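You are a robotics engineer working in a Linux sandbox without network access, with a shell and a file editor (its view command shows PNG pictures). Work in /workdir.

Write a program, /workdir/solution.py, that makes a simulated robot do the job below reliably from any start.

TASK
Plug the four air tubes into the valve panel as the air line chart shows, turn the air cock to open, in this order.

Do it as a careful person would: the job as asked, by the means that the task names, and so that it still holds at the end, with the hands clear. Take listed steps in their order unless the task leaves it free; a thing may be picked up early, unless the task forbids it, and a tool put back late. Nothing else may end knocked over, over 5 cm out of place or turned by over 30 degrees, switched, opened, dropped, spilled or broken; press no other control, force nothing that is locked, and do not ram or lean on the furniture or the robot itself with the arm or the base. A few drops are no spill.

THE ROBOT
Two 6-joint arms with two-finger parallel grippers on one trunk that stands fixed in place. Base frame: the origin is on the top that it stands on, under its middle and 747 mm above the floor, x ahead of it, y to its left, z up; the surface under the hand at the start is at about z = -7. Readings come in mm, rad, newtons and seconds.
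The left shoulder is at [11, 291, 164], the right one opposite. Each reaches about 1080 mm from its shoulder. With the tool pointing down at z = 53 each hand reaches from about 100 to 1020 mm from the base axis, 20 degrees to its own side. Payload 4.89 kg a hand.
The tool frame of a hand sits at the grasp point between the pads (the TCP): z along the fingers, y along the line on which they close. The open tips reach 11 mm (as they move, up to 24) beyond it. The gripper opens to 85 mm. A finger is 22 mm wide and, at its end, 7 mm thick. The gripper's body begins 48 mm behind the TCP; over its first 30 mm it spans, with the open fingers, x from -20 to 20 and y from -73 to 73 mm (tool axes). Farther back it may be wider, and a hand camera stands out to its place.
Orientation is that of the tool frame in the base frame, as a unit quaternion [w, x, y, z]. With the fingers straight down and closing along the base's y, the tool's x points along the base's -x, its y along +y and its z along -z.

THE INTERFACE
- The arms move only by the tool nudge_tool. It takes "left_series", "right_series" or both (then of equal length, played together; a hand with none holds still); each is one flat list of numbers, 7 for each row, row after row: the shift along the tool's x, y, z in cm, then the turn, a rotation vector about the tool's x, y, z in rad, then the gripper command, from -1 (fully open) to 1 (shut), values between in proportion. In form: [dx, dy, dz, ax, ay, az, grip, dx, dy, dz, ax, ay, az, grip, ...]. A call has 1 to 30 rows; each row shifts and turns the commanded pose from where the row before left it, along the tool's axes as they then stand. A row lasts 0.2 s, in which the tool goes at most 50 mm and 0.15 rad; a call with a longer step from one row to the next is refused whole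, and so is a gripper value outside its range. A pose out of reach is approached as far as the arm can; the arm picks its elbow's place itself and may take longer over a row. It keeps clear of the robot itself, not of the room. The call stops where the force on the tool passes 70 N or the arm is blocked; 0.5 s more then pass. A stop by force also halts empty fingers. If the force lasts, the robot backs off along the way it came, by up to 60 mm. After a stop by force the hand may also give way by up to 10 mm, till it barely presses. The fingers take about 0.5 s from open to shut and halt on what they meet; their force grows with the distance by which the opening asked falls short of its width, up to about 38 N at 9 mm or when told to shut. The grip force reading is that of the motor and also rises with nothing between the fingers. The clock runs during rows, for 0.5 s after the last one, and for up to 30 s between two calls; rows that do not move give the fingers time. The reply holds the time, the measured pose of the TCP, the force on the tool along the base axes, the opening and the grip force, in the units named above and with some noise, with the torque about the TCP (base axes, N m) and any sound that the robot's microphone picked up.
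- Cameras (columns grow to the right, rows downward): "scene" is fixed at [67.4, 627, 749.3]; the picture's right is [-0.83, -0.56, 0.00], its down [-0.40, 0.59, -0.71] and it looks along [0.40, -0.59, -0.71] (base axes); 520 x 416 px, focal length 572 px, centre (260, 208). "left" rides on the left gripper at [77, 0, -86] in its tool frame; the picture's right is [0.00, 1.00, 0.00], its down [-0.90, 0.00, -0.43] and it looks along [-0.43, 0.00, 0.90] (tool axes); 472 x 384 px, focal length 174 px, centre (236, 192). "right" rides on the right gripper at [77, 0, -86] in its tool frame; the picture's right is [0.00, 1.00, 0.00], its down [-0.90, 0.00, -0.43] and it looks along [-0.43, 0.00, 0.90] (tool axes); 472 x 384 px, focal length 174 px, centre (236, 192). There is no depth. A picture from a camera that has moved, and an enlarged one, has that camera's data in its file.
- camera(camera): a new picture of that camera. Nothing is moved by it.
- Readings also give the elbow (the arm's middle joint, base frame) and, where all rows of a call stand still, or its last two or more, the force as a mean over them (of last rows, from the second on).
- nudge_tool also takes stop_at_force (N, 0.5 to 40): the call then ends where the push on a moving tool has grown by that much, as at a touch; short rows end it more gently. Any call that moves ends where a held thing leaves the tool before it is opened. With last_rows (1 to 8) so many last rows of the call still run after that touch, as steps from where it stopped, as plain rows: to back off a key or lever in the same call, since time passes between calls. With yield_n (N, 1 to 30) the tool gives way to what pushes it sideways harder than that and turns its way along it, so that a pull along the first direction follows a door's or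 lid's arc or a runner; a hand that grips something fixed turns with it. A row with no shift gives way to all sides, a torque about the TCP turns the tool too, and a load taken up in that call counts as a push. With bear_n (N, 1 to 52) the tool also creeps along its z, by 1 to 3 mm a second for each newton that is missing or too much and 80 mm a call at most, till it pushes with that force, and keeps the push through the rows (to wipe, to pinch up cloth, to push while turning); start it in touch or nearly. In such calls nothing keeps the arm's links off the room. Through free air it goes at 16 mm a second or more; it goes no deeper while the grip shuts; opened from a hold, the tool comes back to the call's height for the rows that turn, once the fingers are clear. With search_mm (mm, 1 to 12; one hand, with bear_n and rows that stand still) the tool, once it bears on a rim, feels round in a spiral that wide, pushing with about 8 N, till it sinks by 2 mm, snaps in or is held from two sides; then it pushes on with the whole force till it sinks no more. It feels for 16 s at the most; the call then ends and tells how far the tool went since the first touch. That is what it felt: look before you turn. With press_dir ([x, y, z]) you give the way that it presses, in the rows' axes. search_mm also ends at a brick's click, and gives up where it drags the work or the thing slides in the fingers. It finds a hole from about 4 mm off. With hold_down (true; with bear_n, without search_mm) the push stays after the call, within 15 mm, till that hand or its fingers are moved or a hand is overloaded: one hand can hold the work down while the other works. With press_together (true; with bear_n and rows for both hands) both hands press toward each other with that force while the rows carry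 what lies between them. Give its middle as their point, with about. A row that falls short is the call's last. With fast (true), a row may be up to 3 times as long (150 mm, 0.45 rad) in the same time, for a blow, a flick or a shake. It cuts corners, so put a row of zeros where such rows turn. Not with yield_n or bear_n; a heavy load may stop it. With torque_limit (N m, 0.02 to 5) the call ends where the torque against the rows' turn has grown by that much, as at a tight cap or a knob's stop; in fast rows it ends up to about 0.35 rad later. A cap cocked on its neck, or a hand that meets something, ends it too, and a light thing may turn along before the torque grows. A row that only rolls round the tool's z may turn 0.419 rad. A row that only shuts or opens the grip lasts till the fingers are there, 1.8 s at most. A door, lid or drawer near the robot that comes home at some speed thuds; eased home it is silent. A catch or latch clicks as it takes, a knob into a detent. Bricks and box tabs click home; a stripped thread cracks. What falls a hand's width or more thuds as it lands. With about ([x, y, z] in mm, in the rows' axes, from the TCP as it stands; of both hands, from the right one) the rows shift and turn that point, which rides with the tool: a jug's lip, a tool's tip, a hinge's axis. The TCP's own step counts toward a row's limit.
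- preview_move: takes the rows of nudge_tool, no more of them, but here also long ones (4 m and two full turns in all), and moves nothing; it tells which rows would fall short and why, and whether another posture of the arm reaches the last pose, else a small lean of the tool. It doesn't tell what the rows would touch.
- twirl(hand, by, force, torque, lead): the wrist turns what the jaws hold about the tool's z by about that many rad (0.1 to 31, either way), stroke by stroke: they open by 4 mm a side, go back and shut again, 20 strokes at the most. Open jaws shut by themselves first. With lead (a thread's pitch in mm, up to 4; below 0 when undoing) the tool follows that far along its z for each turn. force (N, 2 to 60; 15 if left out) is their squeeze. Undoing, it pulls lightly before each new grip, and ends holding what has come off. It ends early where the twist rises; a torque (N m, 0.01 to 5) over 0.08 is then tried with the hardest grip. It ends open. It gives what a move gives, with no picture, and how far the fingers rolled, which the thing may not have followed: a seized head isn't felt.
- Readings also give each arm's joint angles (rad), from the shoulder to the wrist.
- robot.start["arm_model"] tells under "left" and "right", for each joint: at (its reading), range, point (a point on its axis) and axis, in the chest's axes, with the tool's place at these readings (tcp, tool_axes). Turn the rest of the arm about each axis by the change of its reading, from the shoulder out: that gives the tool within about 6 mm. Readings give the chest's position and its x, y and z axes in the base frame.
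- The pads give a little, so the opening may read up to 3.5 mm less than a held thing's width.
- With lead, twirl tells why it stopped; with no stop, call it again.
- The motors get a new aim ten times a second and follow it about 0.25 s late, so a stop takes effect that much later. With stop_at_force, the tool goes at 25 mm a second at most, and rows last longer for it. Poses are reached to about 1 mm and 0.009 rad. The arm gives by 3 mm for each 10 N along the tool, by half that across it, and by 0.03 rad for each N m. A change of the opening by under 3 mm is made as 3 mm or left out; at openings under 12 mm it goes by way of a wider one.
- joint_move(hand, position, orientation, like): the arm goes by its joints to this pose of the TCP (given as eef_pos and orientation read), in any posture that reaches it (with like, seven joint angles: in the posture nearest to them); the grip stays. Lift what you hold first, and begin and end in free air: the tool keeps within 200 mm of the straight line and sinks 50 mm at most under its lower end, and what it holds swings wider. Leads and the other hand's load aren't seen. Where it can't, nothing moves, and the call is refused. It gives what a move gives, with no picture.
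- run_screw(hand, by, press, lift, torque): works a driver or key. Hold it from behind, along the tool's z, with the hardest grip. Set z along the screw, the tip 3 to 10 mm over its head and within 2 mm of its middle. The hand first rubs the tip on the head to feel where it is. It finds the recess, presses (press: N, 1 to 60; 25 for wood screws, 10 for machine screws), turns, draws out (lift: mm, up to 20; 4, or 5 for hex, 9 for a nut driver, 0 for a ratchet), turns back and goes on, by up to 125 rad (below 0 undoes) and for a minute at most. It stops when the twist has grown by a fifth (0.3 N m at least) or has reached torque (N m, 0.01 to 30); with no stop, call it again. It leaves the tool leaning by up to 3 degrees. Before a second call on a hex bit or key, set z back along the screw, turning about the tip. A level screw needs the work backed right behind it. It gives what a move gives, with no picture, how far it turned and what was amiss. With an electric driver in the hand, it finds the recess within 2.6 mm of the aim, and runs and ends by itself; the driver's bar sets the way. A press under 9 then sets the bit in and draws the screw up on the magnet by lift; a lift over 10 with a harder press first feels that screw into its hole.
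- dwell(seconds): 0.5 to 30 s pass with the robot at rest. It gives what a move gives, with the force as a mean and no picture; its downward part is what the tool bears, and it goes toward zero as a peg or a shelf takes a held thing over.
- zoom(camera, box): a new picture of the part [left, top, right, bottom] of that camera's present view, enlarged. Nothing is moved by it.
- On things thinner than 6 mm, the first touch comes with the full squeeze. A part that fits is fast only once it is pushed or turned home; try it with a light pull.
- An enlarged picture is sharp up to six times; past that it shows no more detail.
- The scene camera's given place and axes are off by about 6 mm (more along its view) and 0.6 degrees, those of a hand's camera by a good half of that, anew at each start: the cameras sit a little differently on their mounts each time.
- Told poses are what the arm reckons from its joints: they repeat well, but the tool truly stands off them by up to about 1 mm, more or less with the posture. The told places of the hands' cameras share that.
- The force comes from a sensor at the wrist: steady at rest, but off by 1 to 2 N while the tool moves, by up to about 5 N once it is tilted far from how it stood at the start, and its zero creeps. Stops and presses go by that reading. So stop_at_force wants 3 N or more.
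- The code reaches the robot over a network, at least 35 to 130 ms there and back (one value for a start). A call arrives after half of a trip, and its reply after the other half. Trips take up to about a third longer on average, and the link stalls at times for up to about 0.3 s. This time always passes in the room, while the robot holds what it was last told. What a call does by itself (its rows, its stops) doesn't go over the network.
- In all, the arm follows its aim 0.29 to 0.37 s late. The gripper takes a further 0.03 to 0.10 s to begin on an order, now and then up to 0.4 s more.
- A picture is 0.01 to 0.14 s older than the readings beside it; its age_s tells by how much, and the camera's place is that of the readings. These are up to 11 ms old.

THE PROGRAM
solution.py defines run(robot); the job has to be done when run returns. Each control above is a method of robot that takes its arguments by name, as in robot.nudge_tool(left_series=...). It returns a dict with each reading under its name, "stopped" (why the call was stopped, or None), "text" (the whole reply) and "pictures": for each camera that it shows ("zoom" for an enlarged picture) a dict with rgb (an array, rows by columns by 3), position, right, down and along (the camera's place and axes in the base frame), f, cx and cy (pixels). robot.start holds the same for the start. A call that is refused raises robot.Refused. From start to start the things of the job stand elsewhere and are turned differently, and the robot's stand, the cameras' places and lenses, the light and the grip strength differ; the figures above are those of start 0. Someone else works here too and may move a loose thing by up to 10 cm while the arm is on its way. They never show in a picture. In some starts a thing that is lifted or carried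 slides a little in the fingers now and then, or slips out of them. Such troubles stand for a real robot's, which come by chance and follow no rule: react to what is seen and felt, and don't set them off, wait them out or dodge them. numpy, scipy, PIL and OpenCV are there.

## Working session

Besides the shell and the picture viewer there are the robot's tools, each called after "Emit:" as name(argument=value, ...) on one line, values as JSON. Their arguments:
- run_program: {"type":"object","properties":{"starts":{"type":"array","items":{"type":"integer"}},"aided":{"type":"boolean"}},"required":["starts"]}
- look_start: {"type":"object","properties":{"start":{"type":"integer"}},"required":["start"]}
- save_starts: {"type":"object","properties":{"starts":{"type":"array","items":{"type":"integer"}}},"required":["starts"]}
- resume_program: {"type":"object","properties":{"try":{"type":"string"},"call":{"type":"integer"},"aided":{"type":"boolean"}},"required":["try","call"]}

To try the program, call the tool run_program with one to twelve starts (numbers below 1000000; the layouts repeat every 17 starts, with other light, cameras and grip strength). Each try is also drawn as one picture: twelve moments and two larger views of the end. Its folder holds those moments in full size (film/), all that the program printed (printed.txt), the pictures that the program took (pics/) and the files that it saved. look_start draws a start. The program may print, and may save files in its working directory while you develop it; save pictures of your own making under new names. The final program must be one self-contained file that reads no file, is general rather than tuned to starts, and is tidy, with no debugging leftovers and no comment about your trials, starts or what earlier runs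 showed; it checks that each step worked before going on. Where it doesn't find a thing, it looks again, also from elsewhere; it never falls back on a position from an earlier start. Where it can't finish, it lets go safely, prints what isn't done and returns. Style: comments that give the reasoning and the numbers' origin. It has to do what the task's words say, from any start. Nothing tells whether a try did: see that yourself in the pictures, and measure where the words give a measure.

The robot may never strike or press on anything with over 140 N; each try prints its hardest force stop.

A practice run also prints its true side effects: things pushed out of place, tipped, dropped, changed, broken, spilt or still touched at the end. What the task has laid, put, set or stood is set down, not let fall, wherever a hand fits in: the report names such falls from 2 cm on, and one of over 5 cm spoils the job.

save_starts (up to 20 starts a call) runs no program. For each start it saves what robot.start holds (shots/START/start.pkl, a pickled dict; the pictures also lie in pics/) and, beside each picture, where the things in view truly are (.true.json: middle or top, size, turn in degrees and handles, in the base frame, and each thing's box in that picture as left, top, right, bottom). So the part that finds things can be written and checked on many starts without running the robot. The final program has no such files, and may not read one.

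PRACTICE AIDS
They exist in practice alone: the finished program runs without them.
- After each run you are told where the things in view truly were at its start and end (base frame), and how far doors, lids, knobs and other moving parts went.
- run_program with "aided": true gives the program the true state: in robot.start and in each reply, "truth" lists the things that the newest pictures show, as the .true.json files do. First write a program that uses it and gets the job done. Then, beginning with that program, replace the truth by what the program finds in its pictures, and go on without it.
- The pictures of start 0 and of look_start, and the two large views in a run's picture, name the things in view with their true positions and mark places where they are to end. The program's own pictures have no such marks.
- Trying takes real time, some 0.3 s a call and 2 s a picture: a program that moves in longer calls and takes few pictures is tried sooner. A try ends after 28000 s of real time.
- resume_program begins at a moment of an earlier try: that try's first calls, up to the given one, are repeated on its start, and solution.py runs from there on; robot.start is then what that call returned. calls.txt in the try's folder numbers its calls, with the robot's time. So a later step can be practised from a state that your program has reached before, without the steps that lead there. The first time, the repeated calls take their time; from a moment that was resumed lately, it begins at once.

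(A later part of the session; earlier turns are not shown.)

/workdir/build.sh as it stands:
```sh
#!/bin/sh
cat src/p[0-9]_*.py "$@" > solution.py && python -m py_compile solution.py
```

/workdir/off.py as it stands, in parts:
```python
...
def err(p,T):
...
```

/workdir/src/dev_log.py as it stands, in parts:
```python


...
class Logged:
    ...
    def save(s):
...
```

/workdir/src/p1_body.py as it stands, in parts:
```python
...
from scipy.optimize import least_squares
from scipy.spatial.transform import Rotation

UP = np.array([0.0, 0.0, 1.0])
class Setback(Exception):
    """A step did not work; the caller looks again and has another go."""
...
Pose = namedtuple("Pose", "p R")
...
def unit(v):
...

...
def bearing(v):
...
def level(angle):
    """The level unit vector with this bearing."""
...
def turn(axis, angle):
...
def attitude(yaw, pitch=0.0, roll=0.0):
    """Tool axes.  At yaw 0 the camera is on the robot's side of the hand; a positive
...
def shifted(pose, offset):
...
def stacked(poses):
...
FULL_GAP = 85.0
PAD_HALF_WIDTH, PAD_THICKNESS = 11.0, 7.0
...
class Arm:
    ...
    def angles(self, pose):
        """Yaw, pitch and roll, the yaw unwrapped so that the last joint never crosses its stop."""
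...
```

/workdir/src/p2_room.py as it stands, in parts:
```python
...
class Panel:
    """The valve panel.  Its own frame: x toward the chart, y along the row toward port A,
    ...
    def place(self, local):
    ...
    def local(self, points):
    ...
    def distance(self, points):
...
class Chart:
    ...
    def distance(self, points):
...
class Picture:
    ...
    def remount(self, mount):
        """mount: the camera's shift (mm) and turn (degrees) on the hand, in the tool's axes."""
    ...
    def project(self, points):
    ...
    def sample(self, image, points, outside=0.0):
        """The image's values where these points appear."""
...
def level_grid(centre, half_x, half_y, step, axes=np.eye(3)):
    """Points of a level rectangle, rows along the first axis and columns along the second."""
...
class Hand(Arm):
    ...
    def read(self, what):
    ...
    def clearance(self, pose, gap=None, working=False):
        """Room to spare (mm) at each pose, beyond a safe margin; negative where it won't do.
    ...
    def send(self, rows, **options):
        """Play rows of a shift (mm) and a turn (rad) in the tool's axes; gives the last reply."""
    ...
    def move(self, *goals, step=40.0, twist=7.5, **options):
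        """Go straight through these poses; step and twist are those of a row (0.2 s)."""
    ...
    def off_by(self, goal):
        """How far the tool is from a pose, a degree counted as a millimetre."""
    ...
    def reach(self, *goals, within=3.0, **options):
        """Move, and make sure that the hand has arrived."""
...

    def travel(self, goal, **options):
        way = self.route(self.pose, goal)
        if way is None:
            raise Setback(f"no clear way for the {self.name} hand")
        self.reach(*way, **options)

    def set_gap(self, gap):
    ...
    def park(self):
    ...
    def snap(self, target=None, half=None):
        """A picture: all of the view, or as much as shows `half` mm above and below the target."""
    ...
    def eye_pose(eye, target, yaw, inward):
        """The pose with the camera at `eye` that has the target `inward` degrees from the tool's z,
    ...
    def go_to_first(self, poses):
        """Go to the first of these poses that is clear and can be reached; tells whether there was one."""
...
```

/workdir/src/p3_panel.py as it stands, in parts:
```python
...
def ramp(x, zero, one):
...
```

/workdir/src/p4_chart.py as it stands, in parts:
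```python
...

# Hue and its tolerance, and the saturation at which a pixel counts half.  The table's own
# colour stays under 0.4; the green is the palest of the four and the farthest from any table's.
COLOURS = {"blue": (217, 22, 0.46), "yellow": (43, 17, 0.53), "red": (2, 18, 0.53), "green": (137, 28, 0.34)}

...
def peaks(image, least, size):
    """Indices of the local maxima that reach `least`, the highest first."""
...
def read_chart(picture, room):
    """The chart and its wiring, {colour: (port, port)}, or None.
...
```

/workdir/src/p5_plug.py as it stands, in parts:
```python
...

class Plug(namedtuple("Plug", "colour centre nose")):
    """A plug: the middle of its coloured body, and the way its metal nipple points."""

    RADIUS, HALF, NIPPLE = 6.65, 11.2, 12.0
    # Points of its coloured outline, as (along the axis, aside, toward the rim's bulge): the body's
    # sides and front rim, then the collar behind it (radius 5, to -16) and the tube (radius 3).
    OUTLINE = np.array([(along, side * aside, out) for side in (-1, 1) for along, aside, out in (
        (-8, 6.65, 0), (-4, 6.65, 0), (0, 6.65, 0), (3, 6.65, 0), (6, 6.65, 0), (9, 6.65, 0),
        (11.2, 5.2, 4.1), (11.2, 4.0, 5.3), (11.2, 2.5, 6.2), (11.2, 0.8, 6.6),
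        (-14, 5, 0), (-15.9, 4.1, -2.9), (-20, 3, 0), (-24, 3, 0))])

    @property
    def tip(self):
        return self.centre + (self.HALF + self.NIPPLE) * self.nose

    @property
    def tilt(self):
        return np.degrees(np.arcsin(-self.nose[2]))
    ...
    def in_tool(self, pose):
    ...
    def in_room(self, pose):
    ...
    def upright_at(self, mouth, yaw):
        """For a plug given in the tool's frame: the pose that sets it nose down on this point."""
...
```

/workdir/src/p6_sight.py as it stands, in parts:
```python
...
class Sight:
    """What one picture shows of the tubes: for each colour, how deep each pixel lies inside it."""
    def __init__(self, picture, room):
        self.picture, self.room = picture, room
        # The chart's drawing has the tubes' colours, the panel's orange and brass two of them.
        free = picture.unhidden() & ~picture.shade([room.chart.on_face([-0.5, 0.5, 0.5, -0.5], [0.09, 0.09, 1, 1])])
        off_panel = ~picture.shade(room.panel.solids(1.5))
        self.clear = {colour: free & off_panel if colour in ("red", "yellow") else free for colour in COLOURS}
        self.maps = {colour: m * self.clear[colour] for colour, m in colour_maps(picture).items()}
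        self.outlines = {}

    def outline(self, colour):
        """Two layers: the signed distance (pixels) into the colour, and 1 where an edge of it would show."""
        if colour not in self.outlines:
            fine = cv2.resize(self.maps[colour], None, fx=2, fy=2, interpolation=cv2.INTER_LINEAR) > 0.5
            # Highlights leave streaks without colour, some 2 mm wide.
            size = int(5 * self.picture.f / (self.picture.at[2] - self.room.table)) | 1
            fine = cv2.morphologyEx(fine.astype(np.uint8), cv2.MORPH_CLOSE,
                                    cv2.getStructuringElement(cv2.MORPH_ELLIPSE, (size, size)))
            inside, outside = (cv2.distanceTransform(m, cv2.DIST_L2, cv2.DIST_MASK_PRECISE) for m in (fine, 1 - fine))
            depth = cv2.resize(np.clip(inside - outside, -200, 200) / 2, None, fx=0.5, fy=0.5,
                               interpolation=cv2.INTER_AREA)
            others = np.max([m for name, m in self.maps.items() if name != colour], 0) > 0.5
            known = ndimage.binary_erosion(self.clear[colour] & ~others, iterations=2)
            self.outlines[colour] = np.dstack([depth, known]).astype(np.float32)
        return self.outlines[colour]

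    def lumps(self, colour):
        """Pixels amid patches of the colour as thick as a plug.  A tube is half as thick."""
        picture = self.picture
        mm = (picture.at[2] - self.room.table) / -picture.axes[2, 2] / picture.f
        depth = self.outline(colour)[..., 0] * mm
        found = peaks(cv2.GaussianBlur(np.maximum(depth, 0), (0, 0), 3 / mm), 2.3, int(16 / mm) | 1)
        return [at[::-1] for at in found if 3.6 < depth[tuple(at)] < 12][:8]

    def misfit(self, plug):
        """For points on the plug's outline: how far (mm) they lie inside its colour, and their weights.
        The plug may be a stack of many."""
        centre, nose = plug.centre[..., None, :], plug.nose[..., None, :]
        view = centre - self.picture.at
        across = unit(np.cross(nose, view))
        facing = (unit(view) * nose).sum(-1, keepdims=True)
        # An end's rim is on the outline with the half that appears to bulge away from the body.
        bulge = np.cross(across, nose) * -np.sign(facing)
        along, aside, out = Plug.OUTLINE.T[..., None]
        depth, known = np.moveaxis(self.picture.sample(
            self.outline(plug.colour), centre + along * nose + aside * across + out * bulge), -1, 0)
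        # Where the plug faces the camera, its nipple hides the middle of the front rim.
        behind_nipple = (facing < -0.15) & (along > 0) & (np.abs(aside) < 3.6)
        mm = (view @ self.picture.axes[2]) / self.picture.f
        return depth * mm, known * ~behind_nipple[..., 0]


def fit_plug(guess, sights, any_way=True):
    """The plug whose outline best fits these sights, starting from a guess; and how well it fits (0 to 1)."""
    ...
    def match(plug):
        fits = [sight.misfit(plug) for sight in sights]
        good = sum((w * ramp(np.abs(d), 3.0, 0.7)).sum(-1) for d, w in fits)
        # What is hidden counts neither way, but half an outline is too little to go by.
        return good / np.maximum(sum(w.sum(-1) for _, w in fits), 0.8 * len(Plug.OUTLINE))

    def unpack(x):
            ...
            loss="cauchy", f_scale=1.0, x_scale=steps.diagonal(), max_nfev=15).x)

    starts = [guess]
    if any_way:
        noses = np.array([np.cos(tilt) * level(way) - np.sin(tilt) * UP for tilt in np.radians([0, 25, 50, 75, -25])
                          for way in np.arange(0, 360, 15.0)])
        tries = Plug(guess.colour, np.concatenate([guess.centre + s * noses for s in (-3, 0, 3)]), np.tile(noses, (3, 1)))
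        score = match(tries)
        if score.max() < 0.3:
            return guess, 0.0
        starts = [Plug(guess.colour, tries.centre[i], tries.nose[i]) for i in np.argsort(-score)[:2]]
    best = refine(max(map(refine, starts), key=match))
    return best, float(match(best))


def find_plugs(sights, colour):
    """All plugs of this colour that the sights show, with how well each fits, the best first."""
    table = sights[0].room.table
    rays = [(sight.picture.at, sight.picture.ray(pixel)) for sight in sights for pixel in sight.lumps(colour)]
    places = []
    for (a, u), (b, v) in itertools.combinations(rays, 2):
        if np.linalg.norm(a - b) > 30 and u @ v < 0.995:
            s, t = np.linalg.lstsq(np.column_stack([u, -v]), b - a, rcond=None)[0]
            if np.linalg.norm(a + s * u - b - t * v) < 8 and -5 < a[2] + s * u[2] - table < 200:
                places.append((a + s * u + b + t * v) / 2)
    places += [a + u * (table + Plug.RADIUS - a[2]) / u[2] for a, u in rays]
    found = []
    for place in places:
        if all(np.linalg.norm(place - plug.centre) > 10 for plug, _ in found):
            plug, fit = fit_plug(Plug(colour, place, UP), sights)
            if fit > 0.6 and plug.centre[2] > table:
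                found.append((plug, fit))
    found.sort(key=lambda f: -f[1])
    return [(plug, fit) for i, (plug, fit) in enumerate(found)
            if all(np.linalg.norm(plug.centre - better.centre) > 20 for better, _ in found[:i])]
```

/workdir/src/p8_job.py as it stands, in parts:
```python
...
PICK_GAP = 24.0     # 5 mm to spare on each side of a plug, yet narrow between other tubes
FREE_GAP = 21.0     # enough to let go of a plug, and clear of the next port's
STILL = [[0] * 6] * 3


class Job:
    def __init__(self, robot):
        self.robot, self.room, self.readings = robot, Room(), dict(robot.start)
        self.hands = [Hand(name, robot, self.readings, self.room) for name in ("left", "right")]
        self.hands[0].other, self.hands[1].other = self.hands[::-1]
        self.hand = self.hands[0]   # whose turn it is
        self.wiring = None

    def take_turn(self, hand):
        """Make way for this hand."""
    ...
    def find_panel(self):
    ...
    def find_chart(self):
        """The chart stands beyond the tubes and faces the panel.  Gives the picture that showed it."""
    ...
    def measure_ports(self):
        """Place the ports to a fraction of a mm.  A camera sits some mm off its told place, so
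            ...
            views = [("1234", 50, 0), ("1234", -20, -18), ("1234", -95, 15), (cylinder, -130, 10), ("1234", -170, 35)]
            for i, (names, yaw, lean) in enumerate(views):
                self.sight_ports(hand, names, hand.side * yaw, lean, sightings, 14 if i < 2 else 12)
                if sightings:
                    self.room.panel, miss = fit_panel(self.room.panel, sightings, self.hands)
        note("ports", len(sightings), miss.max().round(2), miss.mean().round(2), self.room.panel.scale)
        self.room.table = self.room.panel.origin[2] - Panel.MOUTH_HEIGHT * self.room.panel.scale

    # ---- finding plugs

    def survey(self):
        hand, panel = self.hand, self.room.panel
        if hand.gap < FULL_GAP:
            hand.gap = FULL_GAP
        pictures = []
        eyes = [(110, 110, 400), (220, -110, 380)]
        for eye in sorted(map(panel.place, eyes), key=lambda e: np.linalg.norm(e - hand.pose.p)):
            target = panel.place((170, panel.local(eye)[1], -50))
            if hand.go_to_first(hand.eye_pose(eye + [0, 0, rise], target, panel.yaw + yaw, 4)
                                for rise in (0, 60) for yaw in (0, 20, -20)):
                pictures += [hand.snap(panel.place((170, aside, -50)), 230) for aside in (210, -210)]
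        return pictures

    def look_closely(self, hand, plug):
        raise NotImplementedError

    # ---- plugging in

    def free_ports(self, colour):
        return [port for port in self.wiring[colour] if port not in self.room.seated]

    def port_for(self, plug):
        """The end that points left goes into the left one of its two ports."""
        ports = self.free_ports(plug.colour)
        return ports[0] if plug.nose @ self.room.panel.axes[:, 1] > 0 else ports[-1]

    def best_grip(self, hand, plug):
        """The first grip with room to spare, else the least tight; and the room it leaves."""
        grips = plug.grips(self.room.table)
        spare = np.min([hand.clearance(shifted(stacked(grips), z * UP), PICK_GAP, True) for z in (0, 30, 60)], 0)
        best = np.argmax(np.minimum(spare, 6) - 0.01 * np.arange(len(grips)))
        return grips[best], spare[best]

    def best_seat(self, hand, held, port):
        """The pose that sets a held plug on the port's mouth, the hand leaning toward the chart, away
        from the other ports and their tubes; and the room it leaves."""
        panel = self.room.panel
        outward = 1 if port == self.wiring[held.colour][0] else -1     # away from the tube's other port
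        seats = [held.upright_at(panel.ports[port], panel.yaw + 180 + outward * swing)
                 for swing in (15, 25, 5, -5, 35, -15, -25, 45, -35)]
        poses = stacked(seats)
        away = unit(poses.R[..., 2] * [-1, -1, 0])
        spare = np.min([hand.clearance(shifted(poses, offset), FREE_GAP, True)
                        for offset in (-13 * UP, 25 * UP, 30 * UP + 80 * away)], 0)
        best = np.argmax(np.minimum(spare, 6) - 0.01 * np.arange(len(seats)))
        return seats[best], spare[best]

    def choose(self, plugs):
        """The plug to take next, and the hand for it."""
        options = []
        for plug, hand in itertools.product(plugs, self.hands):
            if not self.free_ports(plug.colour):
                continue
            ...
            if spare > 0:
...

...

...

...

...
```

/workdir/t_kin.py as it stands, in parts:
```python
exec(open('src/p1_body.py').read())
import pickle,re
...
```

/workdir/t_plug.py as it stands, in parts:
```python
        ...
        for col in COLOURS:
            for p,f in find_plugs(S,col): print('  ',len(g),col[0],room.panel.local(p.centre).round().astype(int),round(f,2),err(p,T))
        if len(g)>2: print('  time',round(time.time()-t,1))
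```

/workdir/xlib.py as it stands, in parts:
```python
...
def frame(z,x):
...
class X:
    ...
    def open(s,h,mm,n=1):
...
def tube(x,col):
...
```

View /workdir/v/a.png

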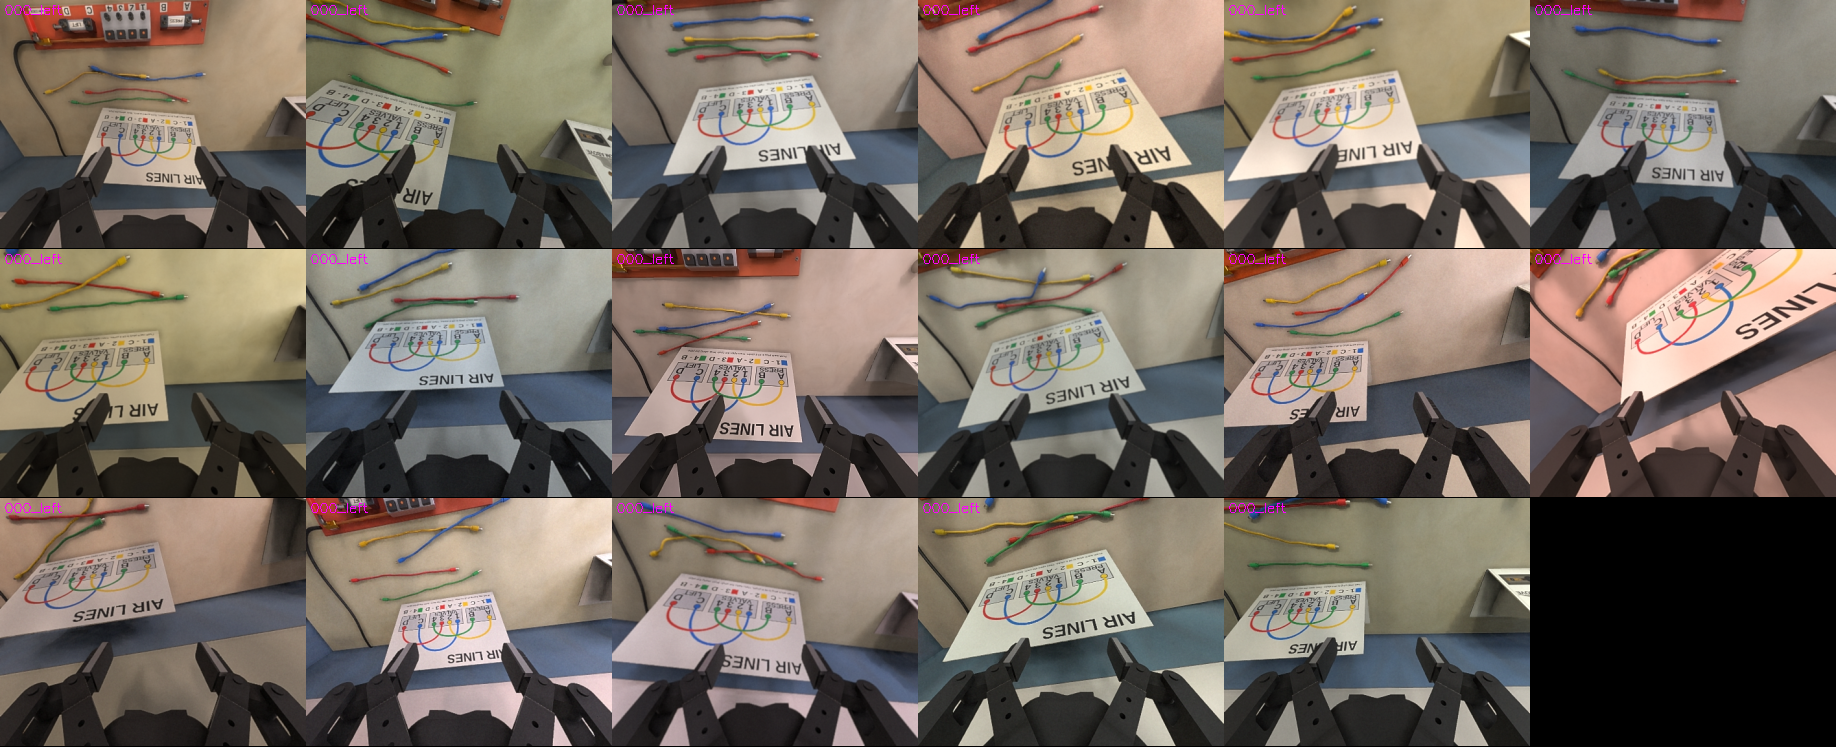

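```bash
cd /workdir && python - <<'E'
s=open('src/p4_chart.py').read()
s=s.replace('''# Hue and its tolerance, and the saturation at which a pixel counts half.  The table's own
# colour stays under 0.4; the green is the palest of the four and the farthest from any table's.
COLOURS = {"blue": (217, 22, 0.46), "yellow": (43, 17, 0.53), "red": (2, 18, 0.53), "green": (137, 28, 0.34)}''',
'''# Hue and its tolerance, and the saturation at which a pixel counts half.  The table's own colour
# is warm, with a saturation of up to 0.4: red and yellow must exceed that, blue and green need not.
COLOURS = {"blue": (218, 24, 0.3), "yellow": (43, 17, 0.57), "red": (2, 18, 0.53), "green": (134, 30, 0.27)}''')
open('src/p4_chart.py','w').write(s)
s=open('src/p5_plug.py').read()
s=s.replace('''        (-14, 5, 0), (-15.9, 4.1, -2.9), (-20, 3, 0), (-24, 3, 0))])''','''        (-10.5, 5.9, -3.1), (-14, 5, 0), (-15.9, 4.1, -2.9), (-20, 3, 0), (-24, 3, 0), (-28, 3, 0), (-32, 3, 0))])''')
open('src/p5_plug.py','w').write(s)
s=open('src/p6_sight.py').read()
s=s.replace('''        mm = (view @ self.picture.axes[2]) / self.picture.f
        return depth * mm, known * ~behind_nipple[..., 0]
''','''        # Seen at a slant, the body covers the first of what is behind it.
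        covered = (aside ** 2 < 25.5) & (along < 0) & (
            (-Plug.HALF - along) * np.sqrt(1 - facing ** 2) < (Plug.RADIUS - np.abs(aside) / 2 + out) * np.abs(facing))
        # A pixel covers less of a thing that the camera sees far off its axis.
        mm = (view @ self.picture.axes[2]) / self.picture.f
        pixels = self.picture.project(centre + across) - self.picture.project(centre)
        return depth / np.linalg.norm(pixels, axis=-1), known * ~(behind_nipple | covered)[..., 0]
''').replace('''        # A pixel covers less of a thing that the camera sees far off its axis.
        mm = (view @ self.picture.axes[2]) / self.picture.f
''','')
s=s.replace('''        good = sum((w * ramp(np.abs(d), 3.0, 0.7)).sum(-1) for d, w in fits)
        # What is hidden counts neither way, but half an outline is too little to go by.
        return good / np.maximum(sum(w.sum(-1) for _, w in fits), 0.8 * len(Plug.OUTLINE))
''','''        good = sum((w * ramp(np.abs(d), 2.6, 0.7)).sum(-1) for d, w in fits)
        # What is hidden counts neither way, but half an outline is too little to go by.  Seen
        # end on, a plug is a mere disc that fits any lump, so a steep one must fit better.
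        return good / np.maximum(sum(w.sum(-1) for _, w in fits), len(Plug.OUTLINE)) - 0.12 * plug.nose[..., 2] ** 2
''')
s=s.replace('''        starts = [Plug(guess.colour, tries.centre[i], tries.nose[i]) for i in np.argsort(-score)[:2]]
''','''        best = {*np.argsort(-score)[:2], np.argmax(score * (tries.nose[:, 2] == 0))}
        starts = [Plug(guess.colour, tries.centre[i], tries.nose[i]) for i in best]
''')
s=s.replace('''            inside, outside = (''','''            holes, count = ndimage.label(fine == 0)
            fine[(np.bincount(holes.ravel()) < 20 * size ** 2)[holes]] = 1
            inside, outside = (''').replace("holes, count =","holes, _ =")
open('src/p6_sight.py','w').write(s)
E
python t_chart.py | grep -v plugs | cut -c1-120; python t_plug.py runs/010_start9 runs/010_start0 runs/008_start3 runs/008_start6
```

```text
1 (array([ 0.9, -7.7, -0. ]), np.float64(-0.4), np.float64(4.5), 'b1CyA2r3DgB4') 0.07
1 (array([-1.3, -6.1,  0. ]), np.float64(-0.6), np.float64(-1.7), 'b1CyA2r3DgB4') 0.07
3 (array([ 4.4, -2.1,  0. ]), np.float64(-0.5), np.float64(3.1), 'b1CyA2r3DgB4') 0.07
3 (array([ 3.1, -1.7, -0. ]), np.float64(-0.5), np.float64(3.6), 'b1CyA2r3DgB4') 0.07
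6 (array([ 5.2, -8.4,  0. ]), np.float64(0.8), np.float64(8.8), 'b1CyA2r3DgB4') 0.06
6 (array([ 3.4, -6.3, -0. ]), np.float64(0.5), np.float64(1.9), 'b1CyA2r3DgB4') 0.06
9 (array([ 1.9, -5.9,  0. ]), np.float64(0.6), np.float64(2.1), 'b1CyA2r3DgB4') 0.07
9 (array([ 0.6, -3.9,  0. ]), np.float64(0.8), np.float64(-3.1), 'b1CyA2r3DgB4') 0.06
11 (array([ 2.1, -3.5,  0. ]), np.float64(-0.1), np.float64(-2.0), 'b1CyA2r3DgB4') 0.06
11 (array([ 1.4, -1.1,  0. ]), np.float64(-0.2), np.float64(-4.7), 'b1CyA2r3DgB4') 0.06
13 (array([-0.1,  2.6,  0. ]), np.float64(0.0), np.float64(1.3), 'b1CyA2r3DgB4') 0.06
13 (array([-0.3,  4.5, -0. ]), np.float64(-0.2), np.float64(3.8), 'b1CyA2r3DgB4') 0.05
runs/010_start9 34 12
   4 b [ 135 -312  -44] 0.99  -0.5   0.2   1.1 yaw   -0 tilt    3/  3
   4 b [145  43 -44] 0.97  -0.2   0.9   1.0 yaw    0 tilt   11/  3
   4 y [174 174 -46] 0.98  -1.2   1.7   1.0 yaw    0 tilt    1/ -0
   4 y [  84 -200  -46] 0.91   0.1  -0.4   1.0 yaw    0 tilt    1/ -0
   4 r [169 271 -46] 0.99  -0.3   2.0   0.8 yaw    1 tilt   -1/ -0
   4 r [ 196 -111  -45] 0.87  -0.9  -0.7   1.1 yaw    1 tilt    1/ -0
   4 r [205 -33 -37] 0.61 -81.6  -2.6  10.0 yaw   11 tilt  -35/ -0
   4 g [ 233 -208  -45] 0.97  -0.0  -0.4   2.1 yaw    0 tilt    3/ -0
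   4 g [262 171 -45] 0.94  -1.3   1.0   1.3 yaw   -1 tilt   -0/ -0
  time 4.8
   2 y [  85 -199  -47] 0.98  -1.6  -0.0  -0.5 yaw    1 tilt    2/ -0
   4 b [ 42 149 -27] 0.98  -0.7   1.4   3.3 yaw    1 tilt    9/  6
   4 b [ 130 -206  -44] 0.97  -1.4  -0.8   1.8 yaw   -0 tilt    3/  3
   4 y [178 206 -45] 0.96  -1.8   0.7   0.8 yaw   -1 tilt    2/ -0
   4 y [ 75 146 -40] 0.66 -123.6  17.7   5.5 yaw  168 tilt  -14/ -0
   4 r [193 275 -45] 0.99  -0.1   1.7   0.8 yaw   -0 tilt    1/ -0
   4 r [ 198 -111  -44] 0.99  -1.3  -0.5   1.1 yaw    1 tilt    0/ -0
   4 g [262 171 -44] 0.97  -1.4   1.2   2.2 yaw   -1 tilt    1/ -0
   4 g [ 233 -208  -45] 0.96  -0.6  -0.4   2.1 yaw    0 tilt    1/ -0
  time 6.5
   2 y [180 206 -47] 0.99  -0.5  -0.3  -1.1 yaw   -1 tilt    2/ -0
   2 r [194 276 -49] 0.92   0.8   0.0  -3.1 yaw    0 tilt    0/ -0
   4 b [ 94 -78 -43] 1.0  -0.8  -1.3   2.7 yaw    2 tilt    1/ -0
   4 b [ -6 267 -31] 0.74  -9.6   5.7  14.4 yaw    9 tilt  -10/  8
   4 b [  5 255 -20] 0.65 -28.4   7.2  25.3 yaw   -1 tilt    7/  8
   4 r [ 196 -111  -45] 0.89  -1.2  -1.1   0.8 yaw   -3 tilt   -4/ -0
   4 r [191 274 -45] 0.81  -0.7   1.6   0.9 yaw   -0 tilt    1/ -0
   4 g [ 232 -207  -45] 0.99  -0.8  -0.6   1.4 yaw    0 tilt    5/ -0
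   4 g [262 172 -45] 0.98  -1.3   1.2   1.9 yaw   -2 tilt    2/ -0
  time 7.6
runs/010_start0 20 12
   4 b [ 132 -141  -45] 0.97  -0.0  -0.7   1.0 yaw   -1 tilt    3/  3
   4 b [165 256 -48] 0.95  -0.7   1.0  -0.6 yaw   -2 tilt    4/ -0
   4 b [171  30 -50] 0.91 -169.7 -19.7  -3.8 yaw -157 tilt    5/  3
   4 b [162 -48 -45] 0.8 -95.5  -2.4   1.2 yaw -173 tilt    1/  3
   4 b [170   4 -48] 0.72 -145.4 -12.3  -2.1 yaw -159 tilt    4/  3
   4 y [ 212 -352  -48] 0.93   1.7  -1.3  -0.8 yaw    2 tilt   -6/ -0
   4 y [165  39 -48] 0.91  -2.4   1.0  -0.6 yaw    1 tilt   -0/ -0
   4 y [ 143 -135  -47] 0.75 -174.0  -0.0  -0.4 yaw   11 tilt   -9/ -0
   4 r [ 219 -189  -46] 0.99   0.6  -1.3   1.3 yaw   -3 tilt   -4/ -0
   4 r [263 207 -47] 0.99  -2.1   1.1  -0.2 yaw    0 tilt    1/ -0
   4 g [ 258 -259  -46] 0.93   0.4  -1.1   1.3 yaw   -3 tilt   -3/ -0
   4 g [261 143 -47] 0.93  -1.1   1.6   0.2 yaw    0 tilt    4/ -0
  time 6.4
   2 b [ 133 -140  -46] 0.99  -1.1  -0.1  -0.5 yaw   -1 tilt    3/  3
runs/008_start3 21 15
   2 b [ 123 -175  -46] 1.0  -1.6  -0.1   0.4 yaw   -0 tilt    1/ -0
   2 r [ 146 -225  -46] 1.0  -0.5   0.2   0.2 yaw    2 tilt    1/ -0
   2 y [ 260 -284  -47] 1.0  -1.0  -0.5   0.0 yaw   -1 tilt    1/ -0
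   2 b [ 123 -173  -45] 0.75  -2.8   0.2   1.6 yaw   -3 tilt   20/ -0
   2 r [ 146 -225  -47] 1.0  -0.6   0.2  -0.5 yaw    2 tilt    1/ -0
runs/008_start6 23 15
   2 b [  97 -224  -48] 1.0  -0.0   0.5  -0.5 yaw    1 tilt   -0/ -0
   2 y [ 222 -317  -47] 1.0  -0.4   0.1   0.4 yaw   -2 tilt    2/ -0
   2 y [ 217 -199  -51] 0.71 -118.0   6.5  -4.2 yaw  172 tilt    2/ -0
   2 r [ 162 -236  -47] 1.0  -0.5   0.2   0.2 yaw   -2 tilt   -0/ -0
   2 g [ 236 -165  -46] 1.0  -0.8   1.0   0.7 yaw    2 tilt    2/ -0
```

```bash
cd /workdir && python - <<'E'
s=open('src/p1_body.py').read()
s=s.replace("from scipy.spatial.transform import Rotation","from scipy.spatial import cKDTree\nfrom scipy.spatial.transform import Rotation")
open('src/p1_body.py','w').write(s)
s=open('src/p6_sight.py').read()
s=s.replace('''        self.outlines = {}
''','''        self.outlines = {}
        self.mm = (picture.at[2] - room.table) / max(-picture.axes[2, 2], 0.5) / picture.f    # a pixel, on the table
''')
s=s.replace('''            size = int(5 * self.picture.f / (self.picture.at[2] - self.room.table)) | 1
''','''            size = int(5 / self.mm) | 1
''')
s=s.replace('''        picture = self.picture
        mm = (picture.at[2] - self.room.table) / -picture.axes[2, 2] / picture.f
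        depth = self.outline(colour)[..., 0] * mm
        found = peaks(cv2.GaussianBlur(np.maximum(depth, 0), (0, 0), 3 / mm), 2.3, int(16 / mm) | 1)
        return [at[::-1] for at in found if 3.6 < depth[tuple(at)] < 12][:8]
''','''        depth = self.outline(colour)[..., 0] * self.mm
        found = peaks(cv2.GaussianBlur(np.maximum(depth, 0), (0, 0), 3 / self.mm), 2.7, int(16 / self.mm) | 1)
        return [at[::-1] for at in found if 4.2 < depth[tuple(at)] < 12][:8]

    def lying_across(self, colour):
        """The colours that fill a break in this colour's tube: those tubes lie on top of it."""
        labels, _ = ndimage.label(self.maps[colour] > 0.5, np.ones((3, 3)))
        areas = np.bincount(labels.ravel())[1:] * self.mm ** 2
        pieces = [np.argwhere(labels == k + 1) for k in np.argsort(-areas)[:6] if areas[k] > 50]
        across = set()
        for a, b in itertools.combinations(pieces, 2):
            apart, nearest = cKDTree(a).query(b)
            if apart.min() * self.mm < 60:
                line = np.linspace(a[nearest[apart.argmin()]], b[apart.argmin()], 12)[2:-2].round().astype(int)
                across |= {other for other, m in self.maps.items()
                           if other != colour and m[tuple(line.T)].mean() > 0.4}
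        return across

    def clutter(self, points, colour):
        """1 where another tube or something black (the hose) shows at these points; nan where they are hidden."""
        brightness = cv2.GaussianBlur(self.picture.rgb.max(2).astype(np.float32), (0, 0), 2 / self.mm)
        things = np.max([m for name, m in self.maps.items() if name != colour]
                        + [ramp(brightness / np.median(brightness), 0.36, 0.28).astype(np.float32)], 0)
        things[~self.clear["blue"]] = np.nan
        return self.picture.sample(things, points, np.nan)

    def filled(self, plug):
        """The part of the plug's body that shows its colour.  The plug may be a stack of many."""
        centre, nose = plug.centre[..., None, :], plug.nose[..., None, :]
        across = unit(np.cross(nose, centre - self.picture.at))
        along, aside = np.array(list(itertools.product((-8, -4, 0, 4, 8), (-4.5, 0, 4.5)))).T[..., None]
        depth = self.picture.sample(self.outline(plug.colour), centre + along * nose + aside * across)[..., 0]
        return (depth > 0).mean(-1)
''')
s=s.replace('''        return good / np.maximum(sum(w.sum(-1) for _, w in fits), len(Plug.OUTLINE)) - 0.12 * plug.nose[..., 2] ** 2
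''','''        part = good / np.maximum(sum(w.sum(-1) for _, w in fits), len(Plug.OUTLINE))
        return part * np.max([sight.filled(plug) for sight in sights], 0) - 0.12 * plug.nose[..., 2] ** 2
''')
s=s.replace("if score.max() < 0.3:","if score.max() < 0.35:").replace("if fit > 0.6 and","if fit > 0.7 and")
s+='''

def crowding(plug, sights):
    """How much of the table under either fingertip is taken by other things (0 to 1)."""
    table = sights[0].room.table
    ahead = level(bearing(plug.nose))
    sides = np.array([level_grid(np.array([*plug.centre[:2], table + 4]) - 2.5 * ahead
                                 + side * (PICK_GAP + PAD_THICKNESS) / 2 * np.cross(UP, ahead),
                                 6, PAD_THICKNESS / 2, 1.0, turn(UP, bearing(ahead))) for side in (-1, 1)])
    # What is low shows there from every side; what hangs above it does not.
    seen = np.fmin.reduce([sight.clutter(sides, plug.colour) for sight in sights])
    plate = sights[0].room.panel.distance(sides) < 0
    # The fingers stay over the tubes if the plug is raised by as much as they are thick.
    raised = ramp(plug.centre[2] - table - Plug.RADIUS, 5, 9)
    return np.maximum(np.nan_to_num(seen), plate).mean((1, 2)).max() * (1 - 0.8 * raised)
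'''
open('src/p6_sight.py','w').write(s)
s=open('src/p5_plug.py').read()
s=s.replace('''class Plug(''','''PICK_GAP = 18.5     # 2.5 mm to spare on each side of a plug, and narrow between other tubes
FREE_GAP = 21.0     # enough to let go of a plug, and clear of the next port's


class Plug(''')
open('src/p5_plug.py','w').write(s)
s=open('t_plug.py').read()
s=s.replace("round(f,2),err(p,T))","round(f,2),err(p,T),'crowd',round(crowding(p,S),2))").replace("print('  time',round(time.time()-t,1))","print('  time',round(time.time()-t,1),{c:[''.join(k[0] for k in s.lying_across(c)) for s in S] for c in COLOURS})")
open('t_plug.py','w').write(s)
E
sed -i '/^PICK_GAP = 24/d; /^FREE_GAP = 21.0/d' src/p8_job.py; python t_plug.py runs/010_start9 runs/010_start0
```

```text
runs/010_start9 34 12
   4 b [ 135 -312  -44] 0.99  -0.5   0.2   1.1 yaw   -0 tilt    3/  3 crowd 0.0
   4 b [145  43 -44] 0.97  -0.2   0.9   1.0 yaw    0 tilt   11/  3 crowd 0.1
   4 y [174 174 -46] 0.98  -1.2   1.7   1.0 yaw    0 tilt    1/ -0 crowd 0.03
   4 y [  84 -200  -46] 0.91   0.1  -0.4   1.0 yaw    0 tilt    1/ -0 crowd 0.0
   4 r [169 271 -46] 0.99  -0.3   2.0   0.8 yaw    1 tilt   -1/ -0 crowd 0.0
   4 r [ 196 -111  -45] 0.87  -0.9  -0.7   1.1 yaw    1 tilt    1/ -0 crowd 0.45
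   4 g [ 233 -208  -45] 0.97  -0.0  -0.4   2.1 yaw    0 tilt    3/ -0 crowd 0.0
   4 g [262 171 -45] 0.94  -1.3   1.0   1.3 yaw   -1 tilt   -0/ -0 crowd 0.0
  time 2.6 {'blue': ['', '', '', ''], 'yellow': ['b', 'b', 'b', 'b'], 'red': ['', '', '', ''], 'green': ['', '', '', '']}
   2 y [  85 -199  -47] 0.98  -1.6  -0.0  -0.5 yaw    1 tilt    2/ -0 crowd 0.0
   4 b [ 42 149 -27] 0.98  -0.7   1.4   3.3 yaw    1 tilt    9/  6 crowd 0.2
   4 b [ 130 -206  -44] 0.97  -1.4  -0.8   1.8 yaw   -0 tilt    3/  3 crowd 0.0
   4 y [178 206 -45] 0.96  -1.8   0.7   0.8 yaw   -1 tilt    2/ -0 crowd 0.0
   4 r [193 275 -45] 0.99  -0.1   1.7   0.8 yaw   -0 tilt    1/ -0 crowd 0.0
   4 r [ 198 -111  -44] 0.99  -1.3  -0.5   1.1 yaw    1 tilt    0/ -0 crowd 0.0
   4 g [262 171 -44] 0.97  -1.4   1.2   2.2 yaw   -1 tilt    1/ -0 crowd 0.0
   4 g [ 233 -208  -45] 0.96  -0.6  -0.4   2.1 yaw    0 tilt    1/ -0 crowd 0.0
  time 3.2 {'blue': ['', '', '', ''], 'yellow': ['', '', '', ''], 'red': ['', '', '', ''], 'green': ['', '', '', '']}
   2 y [180 206 -47] 0.99  -0.5  -0.3  -1.1 yaw   -1 tilt    2/ -0 crowd 0.0
   4 b [ 94 -78 -43] 1.0  -0.8  -1.3   2.7 yaw    2 tilt    1/ -0 crowd 0.0
   4 r [ 196 -111  -45] 0.89  -1.2  -1.1   0.8 yaw   -3 tilt   -4/ -0 crowd 0.0
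   4 r [191 274 -45] 0.81  -0.7   1.6   0.9 yaw   -0 tilt    1/ -0 crowd 0.0
   4 g [ 232 -207  -45] 0.99  -0.8  -0.6   1.4 yaw    0 tilt    5/ -0 crowd 0.0
   4 g [262 172 -45] 0.98  -1.3   1.2   1.9 yaw   -2 tilt    2/ -0 crowd 0.0
  time 2.2 {'blue': ['', '', '', ''], 'yellow': ['', '', '', ''], 'red': ['', '', '', ''], 'green': ['', '', '', '']}
runs/010_start0 20 12
   4 b [ 132 -141  -45] 0.97  -0.0  -0.7   1.0 yaw   -1 tilt    3/  3 crowd 0.75
   4 b [165 256 -48] 0.95  -0.7   1.0  -0.6 yaw   -2 tilt    4/ -0 crowd 0.0
   4 y [ 212 -352  -48] 0.93   1.7  -1.3  -0.8 yaw    2 tilt   -6/ -0 crowd 0.0
   4 y [165  39 -48] 0.91  -2.4   1.0  -0.6 yaw    1 tilt   -0/ -0 crowd 0.45
   4 r [ 219 -189  -46] 0.99   0.6  -1.3   1.3 yaw   -3 tilt   -4/ -0 crowd 0.0
   4 r [263 207 -47] 0.99  -2.1   1.1  -0.2 yaw    0 tilt    1/ -0 crowd 0.0
   4 g [ 258 -259  -46] 0.93   0.4  -1.1   1.3 yaw   -3 tilt   -3/ -0 crowd 0.0
   4 g [261 143 -47] 0.93  -1.1   1.6   0.2 yaw    0 tilt    4/ -0 crowd 0.05
  time 2.5 {'blue': ['', '', '', ''], 'yellow': ['', 'b', 'b', 'b'], 'red': ['', '', '', ''], 'green': ['', '', '', '']}
   2 b [ 133 -140  -46] 0.99  -1.1  -0.1  -0.5 yaw   -1 tilt    3/  3 crowd 0.52
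```

```bash
cd /workdir && python - <<'E'
s=open('src/p8_job.py').read()
s=s[:s.index("    # ---- finding plugs")]
s=s.replace("""        self.wiring = None
""","""        self.wiring = None
        self.misses = []            # (plug, hand) of picks that came to nothing
""")
s+='''    # ---- finding plugs

    def survey(self, round_):
        """Sights of the table between the panel and the chart from two places; each round has others."""
        hand, panel = self.hand, self.room.panel
        hand.gap = FULL_GAP
        eyes = [((110, 110, 400), (220, -110, 380)), ((230, 200, 380), (100, -200, 400)),
                ((30, 40, 400), (280, -40, 380))][round_ % 3]
        sights = []
        for eye in sorted(map(panel.place, eyes), key=lambda e: np.linalg.norm(e - hand.pose.p)):
            target = panel.place((170, panel.local(eye)[1], -50))
            if hand.go_to_first(hand.eye_pose(eye + rise * UP, target, panel.yaw + yaw, 4)
                                for rise in (0, 60) for yaw in (0, 20, -20)):
                sights += [Sight(hand.snap(panel.place((170, aside, -50)), 230), self.room) for aside in (210, -210)]
        return sights

    def loose_plugs(self, sights):
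        plugs = []
        for colour in COLOURS:
            wanted = len(self.free_ports(colour))
            if wanted and sights:
                seated = [self.room.panel.ports[port] + Plug.HALF * UP for port in self.room.seated]
                plugs += [plug for plug, _ in find_plugs(sights, colour)
                          if all(np.linalg.norm(plug.centre - at) > 15 for at in seated)][:wanted]
        return plugs

    def look_closely(self, hand, plug):
        """Measure the plug from the side and from between the fingers.  Ends just over it."""
        grip, _ = self.best_grip(hand, plug)
        yaw, panel = hand.angles(grip)[0], self.room.panel
        views = [np.cos(lean) * UP + side * np.sin(lean) * level(yaw + 90)
                 for lean in np.radians([30, 18]) for side in (1, -1)]
        # The panel should be neither in front of the plug nor behind it.
        views.sort(key=lambda v: -min(9, panel.distance(plug.centre + np.outer(np.arange(-20, 70, 5), v)).min()))
        hand.gap = FULL_GAP
        sights = []
        if hand.go_to_first(hand.eye_pose(plug.centre + distance * view, plug.centre, yaw + swing, 15)
                            for view in views for distance in (260, 320) for swing in (0, 30, -30)):
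            sights.append(Sight(hand.snap(plug.centre, 50), self.room))
        hand.gap = PICK_GAP
        hand.travel(shifted(grip, 60 * UP), shifted(grip, 25 * UP))
        sights.append(Sight(hand.snap(plug.centre, 42), self.room))
        found, fit = fit_plug(plug, sights, any_way=False)
        if fit < 0.85:
            found, fit = max([(found, fit)] + find_plugs(sights, plug.colour), key=lambda f: f[1])
        note("close", round(fit, 2), (found.centre - plug.centre).round(1), round(crowding(found, sights), 2), TRUTH(found))
        if fit < 0.72 or sights[-1].filled(found) < 0.7:
            raise Setback(f"the {plug.colour} plug is not where it was seen")
        return found

    # ---- choosing

    def free_ports(self, colour):
        return [port for port in self.wiring[colour] if port not in self.room.seated]

    def port_for(self, plug, plugs):
        """The end that lies to the left goes into the left one of its two ports."""
        ports, left = self.free_ports(plug.colour), self.room.panel.axes[:, 1]
        partners = [other for other in plugs if other.colour == plug.colour and other is not plug]
        outward = plug.centre - partners[0].centre if partners else plug.nose
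        return ports[0] if outward @ left > 0 else ports[-1]

    def best_grip(self, hand, plug):
        """The first grip with room to spare, else the least tight; and the room it leaves."""
        grips = plug.grips(self.room.table)
        spare = np.min([hand.clearance(shifted(stacked(grips), z * UP), PICK_GAP, True) for z in (0, 30, 60)], 0)
        best = np.argmax(np.minimum(spare, 6) - 0.01 * np.arange(len(grips)))
        return grips[best], spare[best]

    def best_seat(self, hand, held, port):
        """The pose that sets a held plug on the port's mouth, the hand leaning toward the chart, away
        from the other ports and their tubes; and the room it leaves."""
        panel = self.room.panel
        outward = 1 if port == self.wiring[held.colour][0] else -1     # away from the tube's other port
        seats = [held.upright_at(panel.ports[port], panel.yaw + 180 + outward * swing)
                 for swing in (15, 25, 5, -5, 35, -15, -25, 45, -35)]
        poses = stacked(seats)
        away = unit(poses.R[..., 2] * [-1, -1, 0])
        spare = np.min([hand.clearance(shifted(poses, offset), FREE_GAP, True)
                        for offset in (-13 * UP, 25 * UP, 30 * UP + 80 * away)], 0)
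        best = np.argmax(np.minimum(spare, 6) - 0.01 * np.arange(len(seats)))
        return seats[best], spare[best]

    def options(self, plugs, sights):
        """(merit, plug, hand, port) for each way to go on, the best first."""
        panel = self.room.panel
        loose = {colour for colour in COLOURS if len(self.free_ports(colour)) == 2}
        under = {colour: loose & set().union(*(s.lying_across(colour) for s in sights)) for colour in loose}
        ports = [self.port_for(plug, plugs) for plug in plugs]
        ease = []   # of taking each plug with each hand
        for plug, port in zip(plugs, ports):
            ease.append({})
            for hand in self.hands:
                grip, spare = self.best_grip(hand, plug)
                spare = min(spare, self.best_seat(hand, plug.in_tool(grip), port)[1])
                misses = sum(np.linalg.norm(plug.centre - missed.centre) < 12 and (1 if by is hand else 0.6)
                             for missed, by in self.misses)
                if spare > 0:
                    ease[-1][hand] = (min(spare, 6) - 6 - 40 * crowding(plug, sights) - 35 * misses
                                      + 3 * (hand.side * plug.nose @ panel.axes[:, 1] > 0))
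        options = []
        for plug, port, hands in zip(plugs, ports, ease):
            # Near tubes go first, for the far ones are drawn across their places.
            merit = -0.05 * panel.local(plug.centre)[0]
            partners = [(other, e) for other, e in zip(plugs, ease) if other.colour == plug.colour and other is not plug]
            if plug.colour not in loose:
                merit += 60     # finish a tube before the next is laid over it
            else:
                # A tube that lies on top of this one would be carried along.
                merit -= 45 * len(under[plug.colour]) + 15 * (not partners)
                for other, other_ease in partners:
                    # The other end stays put, or is drawn in to the length that the arching tube spans.
                    span = panel.local(other.centre)[:2] - Panel.PORTS[port]
                    length = np.linalg.norm(span)
                    lands = (Panel.PORTS[port] + span * min(1, SPAN / length))[0]
                    merit -= 0.3 * max(0, 110 - lands) + 0.04 * abs(length - SPAN)
                    if length < SPAN + 30:
                        merit += max([-30, *other_ease.values()])
            options += [(merit + e + (hand is self.hand), plug, hand, port) for hand, e in hands.items()]
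        return sorted(options, key=lambda option: -option[0])

    # ---- plugging in

    def pick(self, hand, plug):
        """Grip the plug and lift it a little; gives it in the tool's frame."""
        plug = self.look_closely(hand, plug)
        grip, spare = self.best_grip(hand, plug)
        if spare < 0:
            raise Setback(f"no room for the {hand.name} hand at the {plug.colour} plug")
        over = shifted(grip, 16 * UP)
        if hand.off_by(over) > 20:
            hand.reach(shifted(hand.pose, 25 * UP), shifted(grip, 50 * UP), step=20)
        hand.reach(over, step=10, twist=4, within=0.8)
        # A plug that lies flat is taken as low as can be: down to the table, then just off it.
        flat = plug.centre[2] - self.room.table < Plug.RADIUS + 2.5
        for _ in range(3):
            touch = hand.move(shifted(grip, -5 * flat * UP), step=2, stop_at_force=5)["stopped"]
            note("descent", bool(touch), flat, round(hand.pose.p[2] - grip.p[2], 1))
            if not touch or hand.pose.p[2] - grip.p[2] < 2.2:
                break
            # A finger stands on a tube beside the plug: opening sweeps that tube aside.
            hand.set_gap(PICK_GAP + 22)
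            hand.reach(shifted(grip, 16 * UP), step=10)
            hand.set_gap(PICK_GAP)
        else:
            raise Setback(f"the fingers find no room beside the {plug.colour} plug")
        if touch:
            hand.move(shifted(hand.pose, 1.2 * UP))
        self.taken_from = hand.pose
        held = plug.in_tool(hand.pose)
        held = Plug(held.colour, held.centre * [1, 0, 1], unit(held.nose * [1, 0, 1]))    # the jaws centre it
        hand.set_gap(0)
        self.check_hold(hand)
        hand.reach(shifted(hand.pose, 50 * UP), step=15)
        self.check_hold(hand)
        return held

    @staticmethod
    def check_hold(hand):
        if not 11.5 < hand.opening < 15.5:
            raise Setback(f"the {hand.name} hand holds no plug (opening {hand.opening} mm)")

    def plug_in(self, hand, held, port):
        seat, _ = self.best_seat(hand, held, port)
        away = unit(seat.R[:, 2] * [-1, -1, 0])
        hand.travel(shifted(seat, 30 * UP + 80 * away), step=25)
        self.check_hold(hand)
        hand.reach(shifted(seat, 20 * UP), shifted(seat, 6 * UP), step=15, within=0.6)
        self.check_hold(hand)
        hand.snap(held.in_room(hand.pose).tip, 28)
        note("hover", TRUTH(held.in_room(hand.pose), hand.pose))
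        # Push fits take up to 45 N.
        reply = hand.send(STILL, bear_n=50, search_mm=6, press_dir=held.nose.tolist())
        depth = seat.p[2] - hand.pose.p[2]
        note("push", port, reply.get("heard"), reply.get(f"the {hand.name} tool went since the first touch"),
             round(depth, 1), round((hand.pose.p - seat.p) @ away, 1), round((hand.pose.p - seat.p) @ seat.R[:, 1], 1), reply["stopped"][28:60])
        if "snap" not in str(reply.get("heard")):
            raise Setback(f"the {held.colour} plug did not click into port {port}")
        self.room.seated[port] = held.colour
        hand.leash = None
        hand.set_gap(FREE_GAP)
        pose = hand.pose
        hand.reach(shifted(pose, -30 * pose.R[:, 2]), shifted(pose, 40 * UP + 90 * away), step=20)

    def recover(self, hand):
        """After a setback: lay down what the hand holds where it was taken, let go and rise."""
        if hand.gap == 0 and hand.opening > 4 and hand.off_by(self.taken_from) > 5:
            hand.move(shifted(hand.pose, 30 * UP), step=10)
            hand.travel(shifted(self.taken_from, 50 * UP), step=25)
            hand.move(self.taken_from, step=4, stop_at_force=5)
        hand.leash = None
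        if hand.gap < FULL_GAP:
            hand.set_gap(PICK_GAP + 8)
            hand.move(shifted(hand.pose, 60 * UP), step=20)

    def connect_tubes(self):
        blind = setbacks = 0
        while len(self.room.seated) < len(Panel.PORTS):
            sights = self.survey(blind)
            plugs = self.loose_plugs(sights)
            options = self.options(plugs, sights)
            note("seen", [(p.colour[0], *self.room.panel.local(p.centre)[:2].round().astype(int).tolist(), round(p.tilt)) for p in plugs])
            if not options:
                blind += 1
                if blind > 3:
                    raise Setback("no loose plug was found where a hand can take it")
                continue
            blind = 0
            merit, plug, hand, port = options[0]
            note("next", plug.colour, round(merit), hand.name, port)
            self.take_turn(hand)
            try:
                held = self.pick(hand, plug)
                anchors = set(self.wiring[plug.colour]) & set(self.room.seated)
                hand.leash = self.room.panel.ports[anchors.pop()] if anchors else None
                self.plug_in(hand, held, port)
            except Setback as setback:
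                note("SETBACK", setback)
                self.misses.append((plug, hand))
                self.recover(hand)
                setbacks += 1
                if setbacks > 5:
                    raise

    # ---- the air cock

    def lever_turn(self, angle, slant, flip):
        """Poses that hold the lever near its end, from this angle (0 is shut) round to open."""
        panel = self.room.panel
        poses = []
        for a in np.linspace(angle, 90, 16):
            R = attitude(panel.yaw + a + 180 * flip, slant)
            grip = panel.place(Panel.COCK) - 44 * panel.scale * level(panel.yaw + a)
            poses.append(Pose(grip - 13 * R[:, 2], R))
        return poses

    def open_cock(self):
        panel = self.room.panel
        ways = [(hand, self.lever_turn(0, slant * (1 - 2 * flip), flip))
                for slant in (0, 15, 30, -15, 40) for hand in self.hands[::-1] for flip in (0, 1)]
        spare = [min(hand.clearance(stacked(way), 30, True).min(),
                     *(hand.clearance(shifted(end, 60 * UP), 30) for end in (way[0], way[-1]))) for hand, way in ways]
        best = np.argmax(np.minimum(spare, 6) - 0.01 * np.arange(len(ways)))
        note("cock", best, np.round(spare))
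        hand, way = ways[best]
        self.take_turn(hand)
        hand.gap = FULL_GAP
        pivot = panel.place(Panel.COCK)
        yaw = hand.angles(way[0])[0]
        for lean in ((0, 0, 1), (.4, .2, 1)):
            hand.go_to_first(hand.eye_pose(pivot + d * unit(lean), pivot, yaw + s, 15) for d in (220, 280) for s in (0, 30, -30, 60, -60, 90))
            hand.snap(pivot, 85)
        hand.gap = 30
        hand.travel(shifted(way[0], 60 * UP))
        hand.move(way[0], step=5, stop_at_force=6)
        hand.snap(pivot, 85)
        r = hand.set_gap(0)
        note("lever", hand.opening, hand.read("force"), hand.off_by(way[0]))
        for i in range(1, 16, 3):
            r = hand.move(*way[i:i + 3], twist=3)
            note("turn", hand.opening, hand.read("force"), hand.read("torque"), round(hand.off_by(way[i + 2]), 1), r["stopped"], r.get("heard"))
        hand.set_gap(30)
        hand.reach(shifted(hand.pose, 60 * UP))
        hand.gap = FULL_GAP
        hand.go_to_first(hand.eye_pose(pivot + d * UP, pivot, yaw + s, 15) for d in (220, 280) for s in (0, 30, -30, 60, -60, 90))
        hand.snap(pivot, 85)
'''
s=s.replace("STILL = [[0] * 6] * 3","STILL = [[0] * 6] * 3\nSPAN = 295.0    # how far from its port the free end of a half-plugged tube comes to lie")
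open('src/p8_job.py','w').write(s)
s=open('src/p2_room.py').read()
s=s.replace('''    def travel(self, goal, **options):
''','''    def travel(self, goal, *onward, **options):
        """Go by a clear way to the goal, and from there straight through any further poses."""
''').replace("self.reach(*way, **options)","self.reach(*way, *onward, **options)")
open('src/p2_room.py','w').write(s)
E
cat > src/dev_aid.py <<'E'


def note(*a): print(len(ROBOT.log)-1,*a)
def TRUTH(p,pose=None):
    T=ROBOT.truth or []; out=[]
    for t in T:
        if t['name']==p.colour+' air plug':
            c=np.array(t['centre']); tube=[u for u in T if u['name']==p.colour+' air tube']
            if not tube: continue
            n=unit(c-min((np.array(k) for k in tube[0]['corners']),key=lambda k:np.linalg.norm(k-c))); out.append((c-3.3*n,n,t['tilt']))
    if not out: return ''
    c,n,t=min(out,key=lambda q:np.linalg.norm(q[0]-p.centre)); d=c-p.centre
    if pose is not None:
        away=unit(pose.R[:,2]*[-1,-1,0]); return f'true-model away {d@away:.1f} side {d@pose.R[:,1]:.1f} up {d[2]:.1f} tilt {t} nose.away {np.degrees(n@away):.0f}'
    return f'err {np.linalg.norm(d):.1f} dz {d[2]:.1f} ang {np.degrees(np.arccos(n@p.nose)):.0f}'
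def run(robot):
    global ROBOT
    robot=ROBOT=Logged(robot)
    try:
        job=Job(robot); job.rise(); job.find_panel(); pic=job.find_chart(); job.measure_ports()
        job.room.chart=read_chart(pic.remount(pic.hand.mount),job.room)[0]
        job.connect_tubes()
        job.survey(0); job.open_cock(); job.hand.park()
    except Setback as e: note('GAVE UP',e); job.hand.snap()
    finally: robot.save()
E
./build.sh src/dev_log.py src/dev_aid.py
```

```text
(no output)
```

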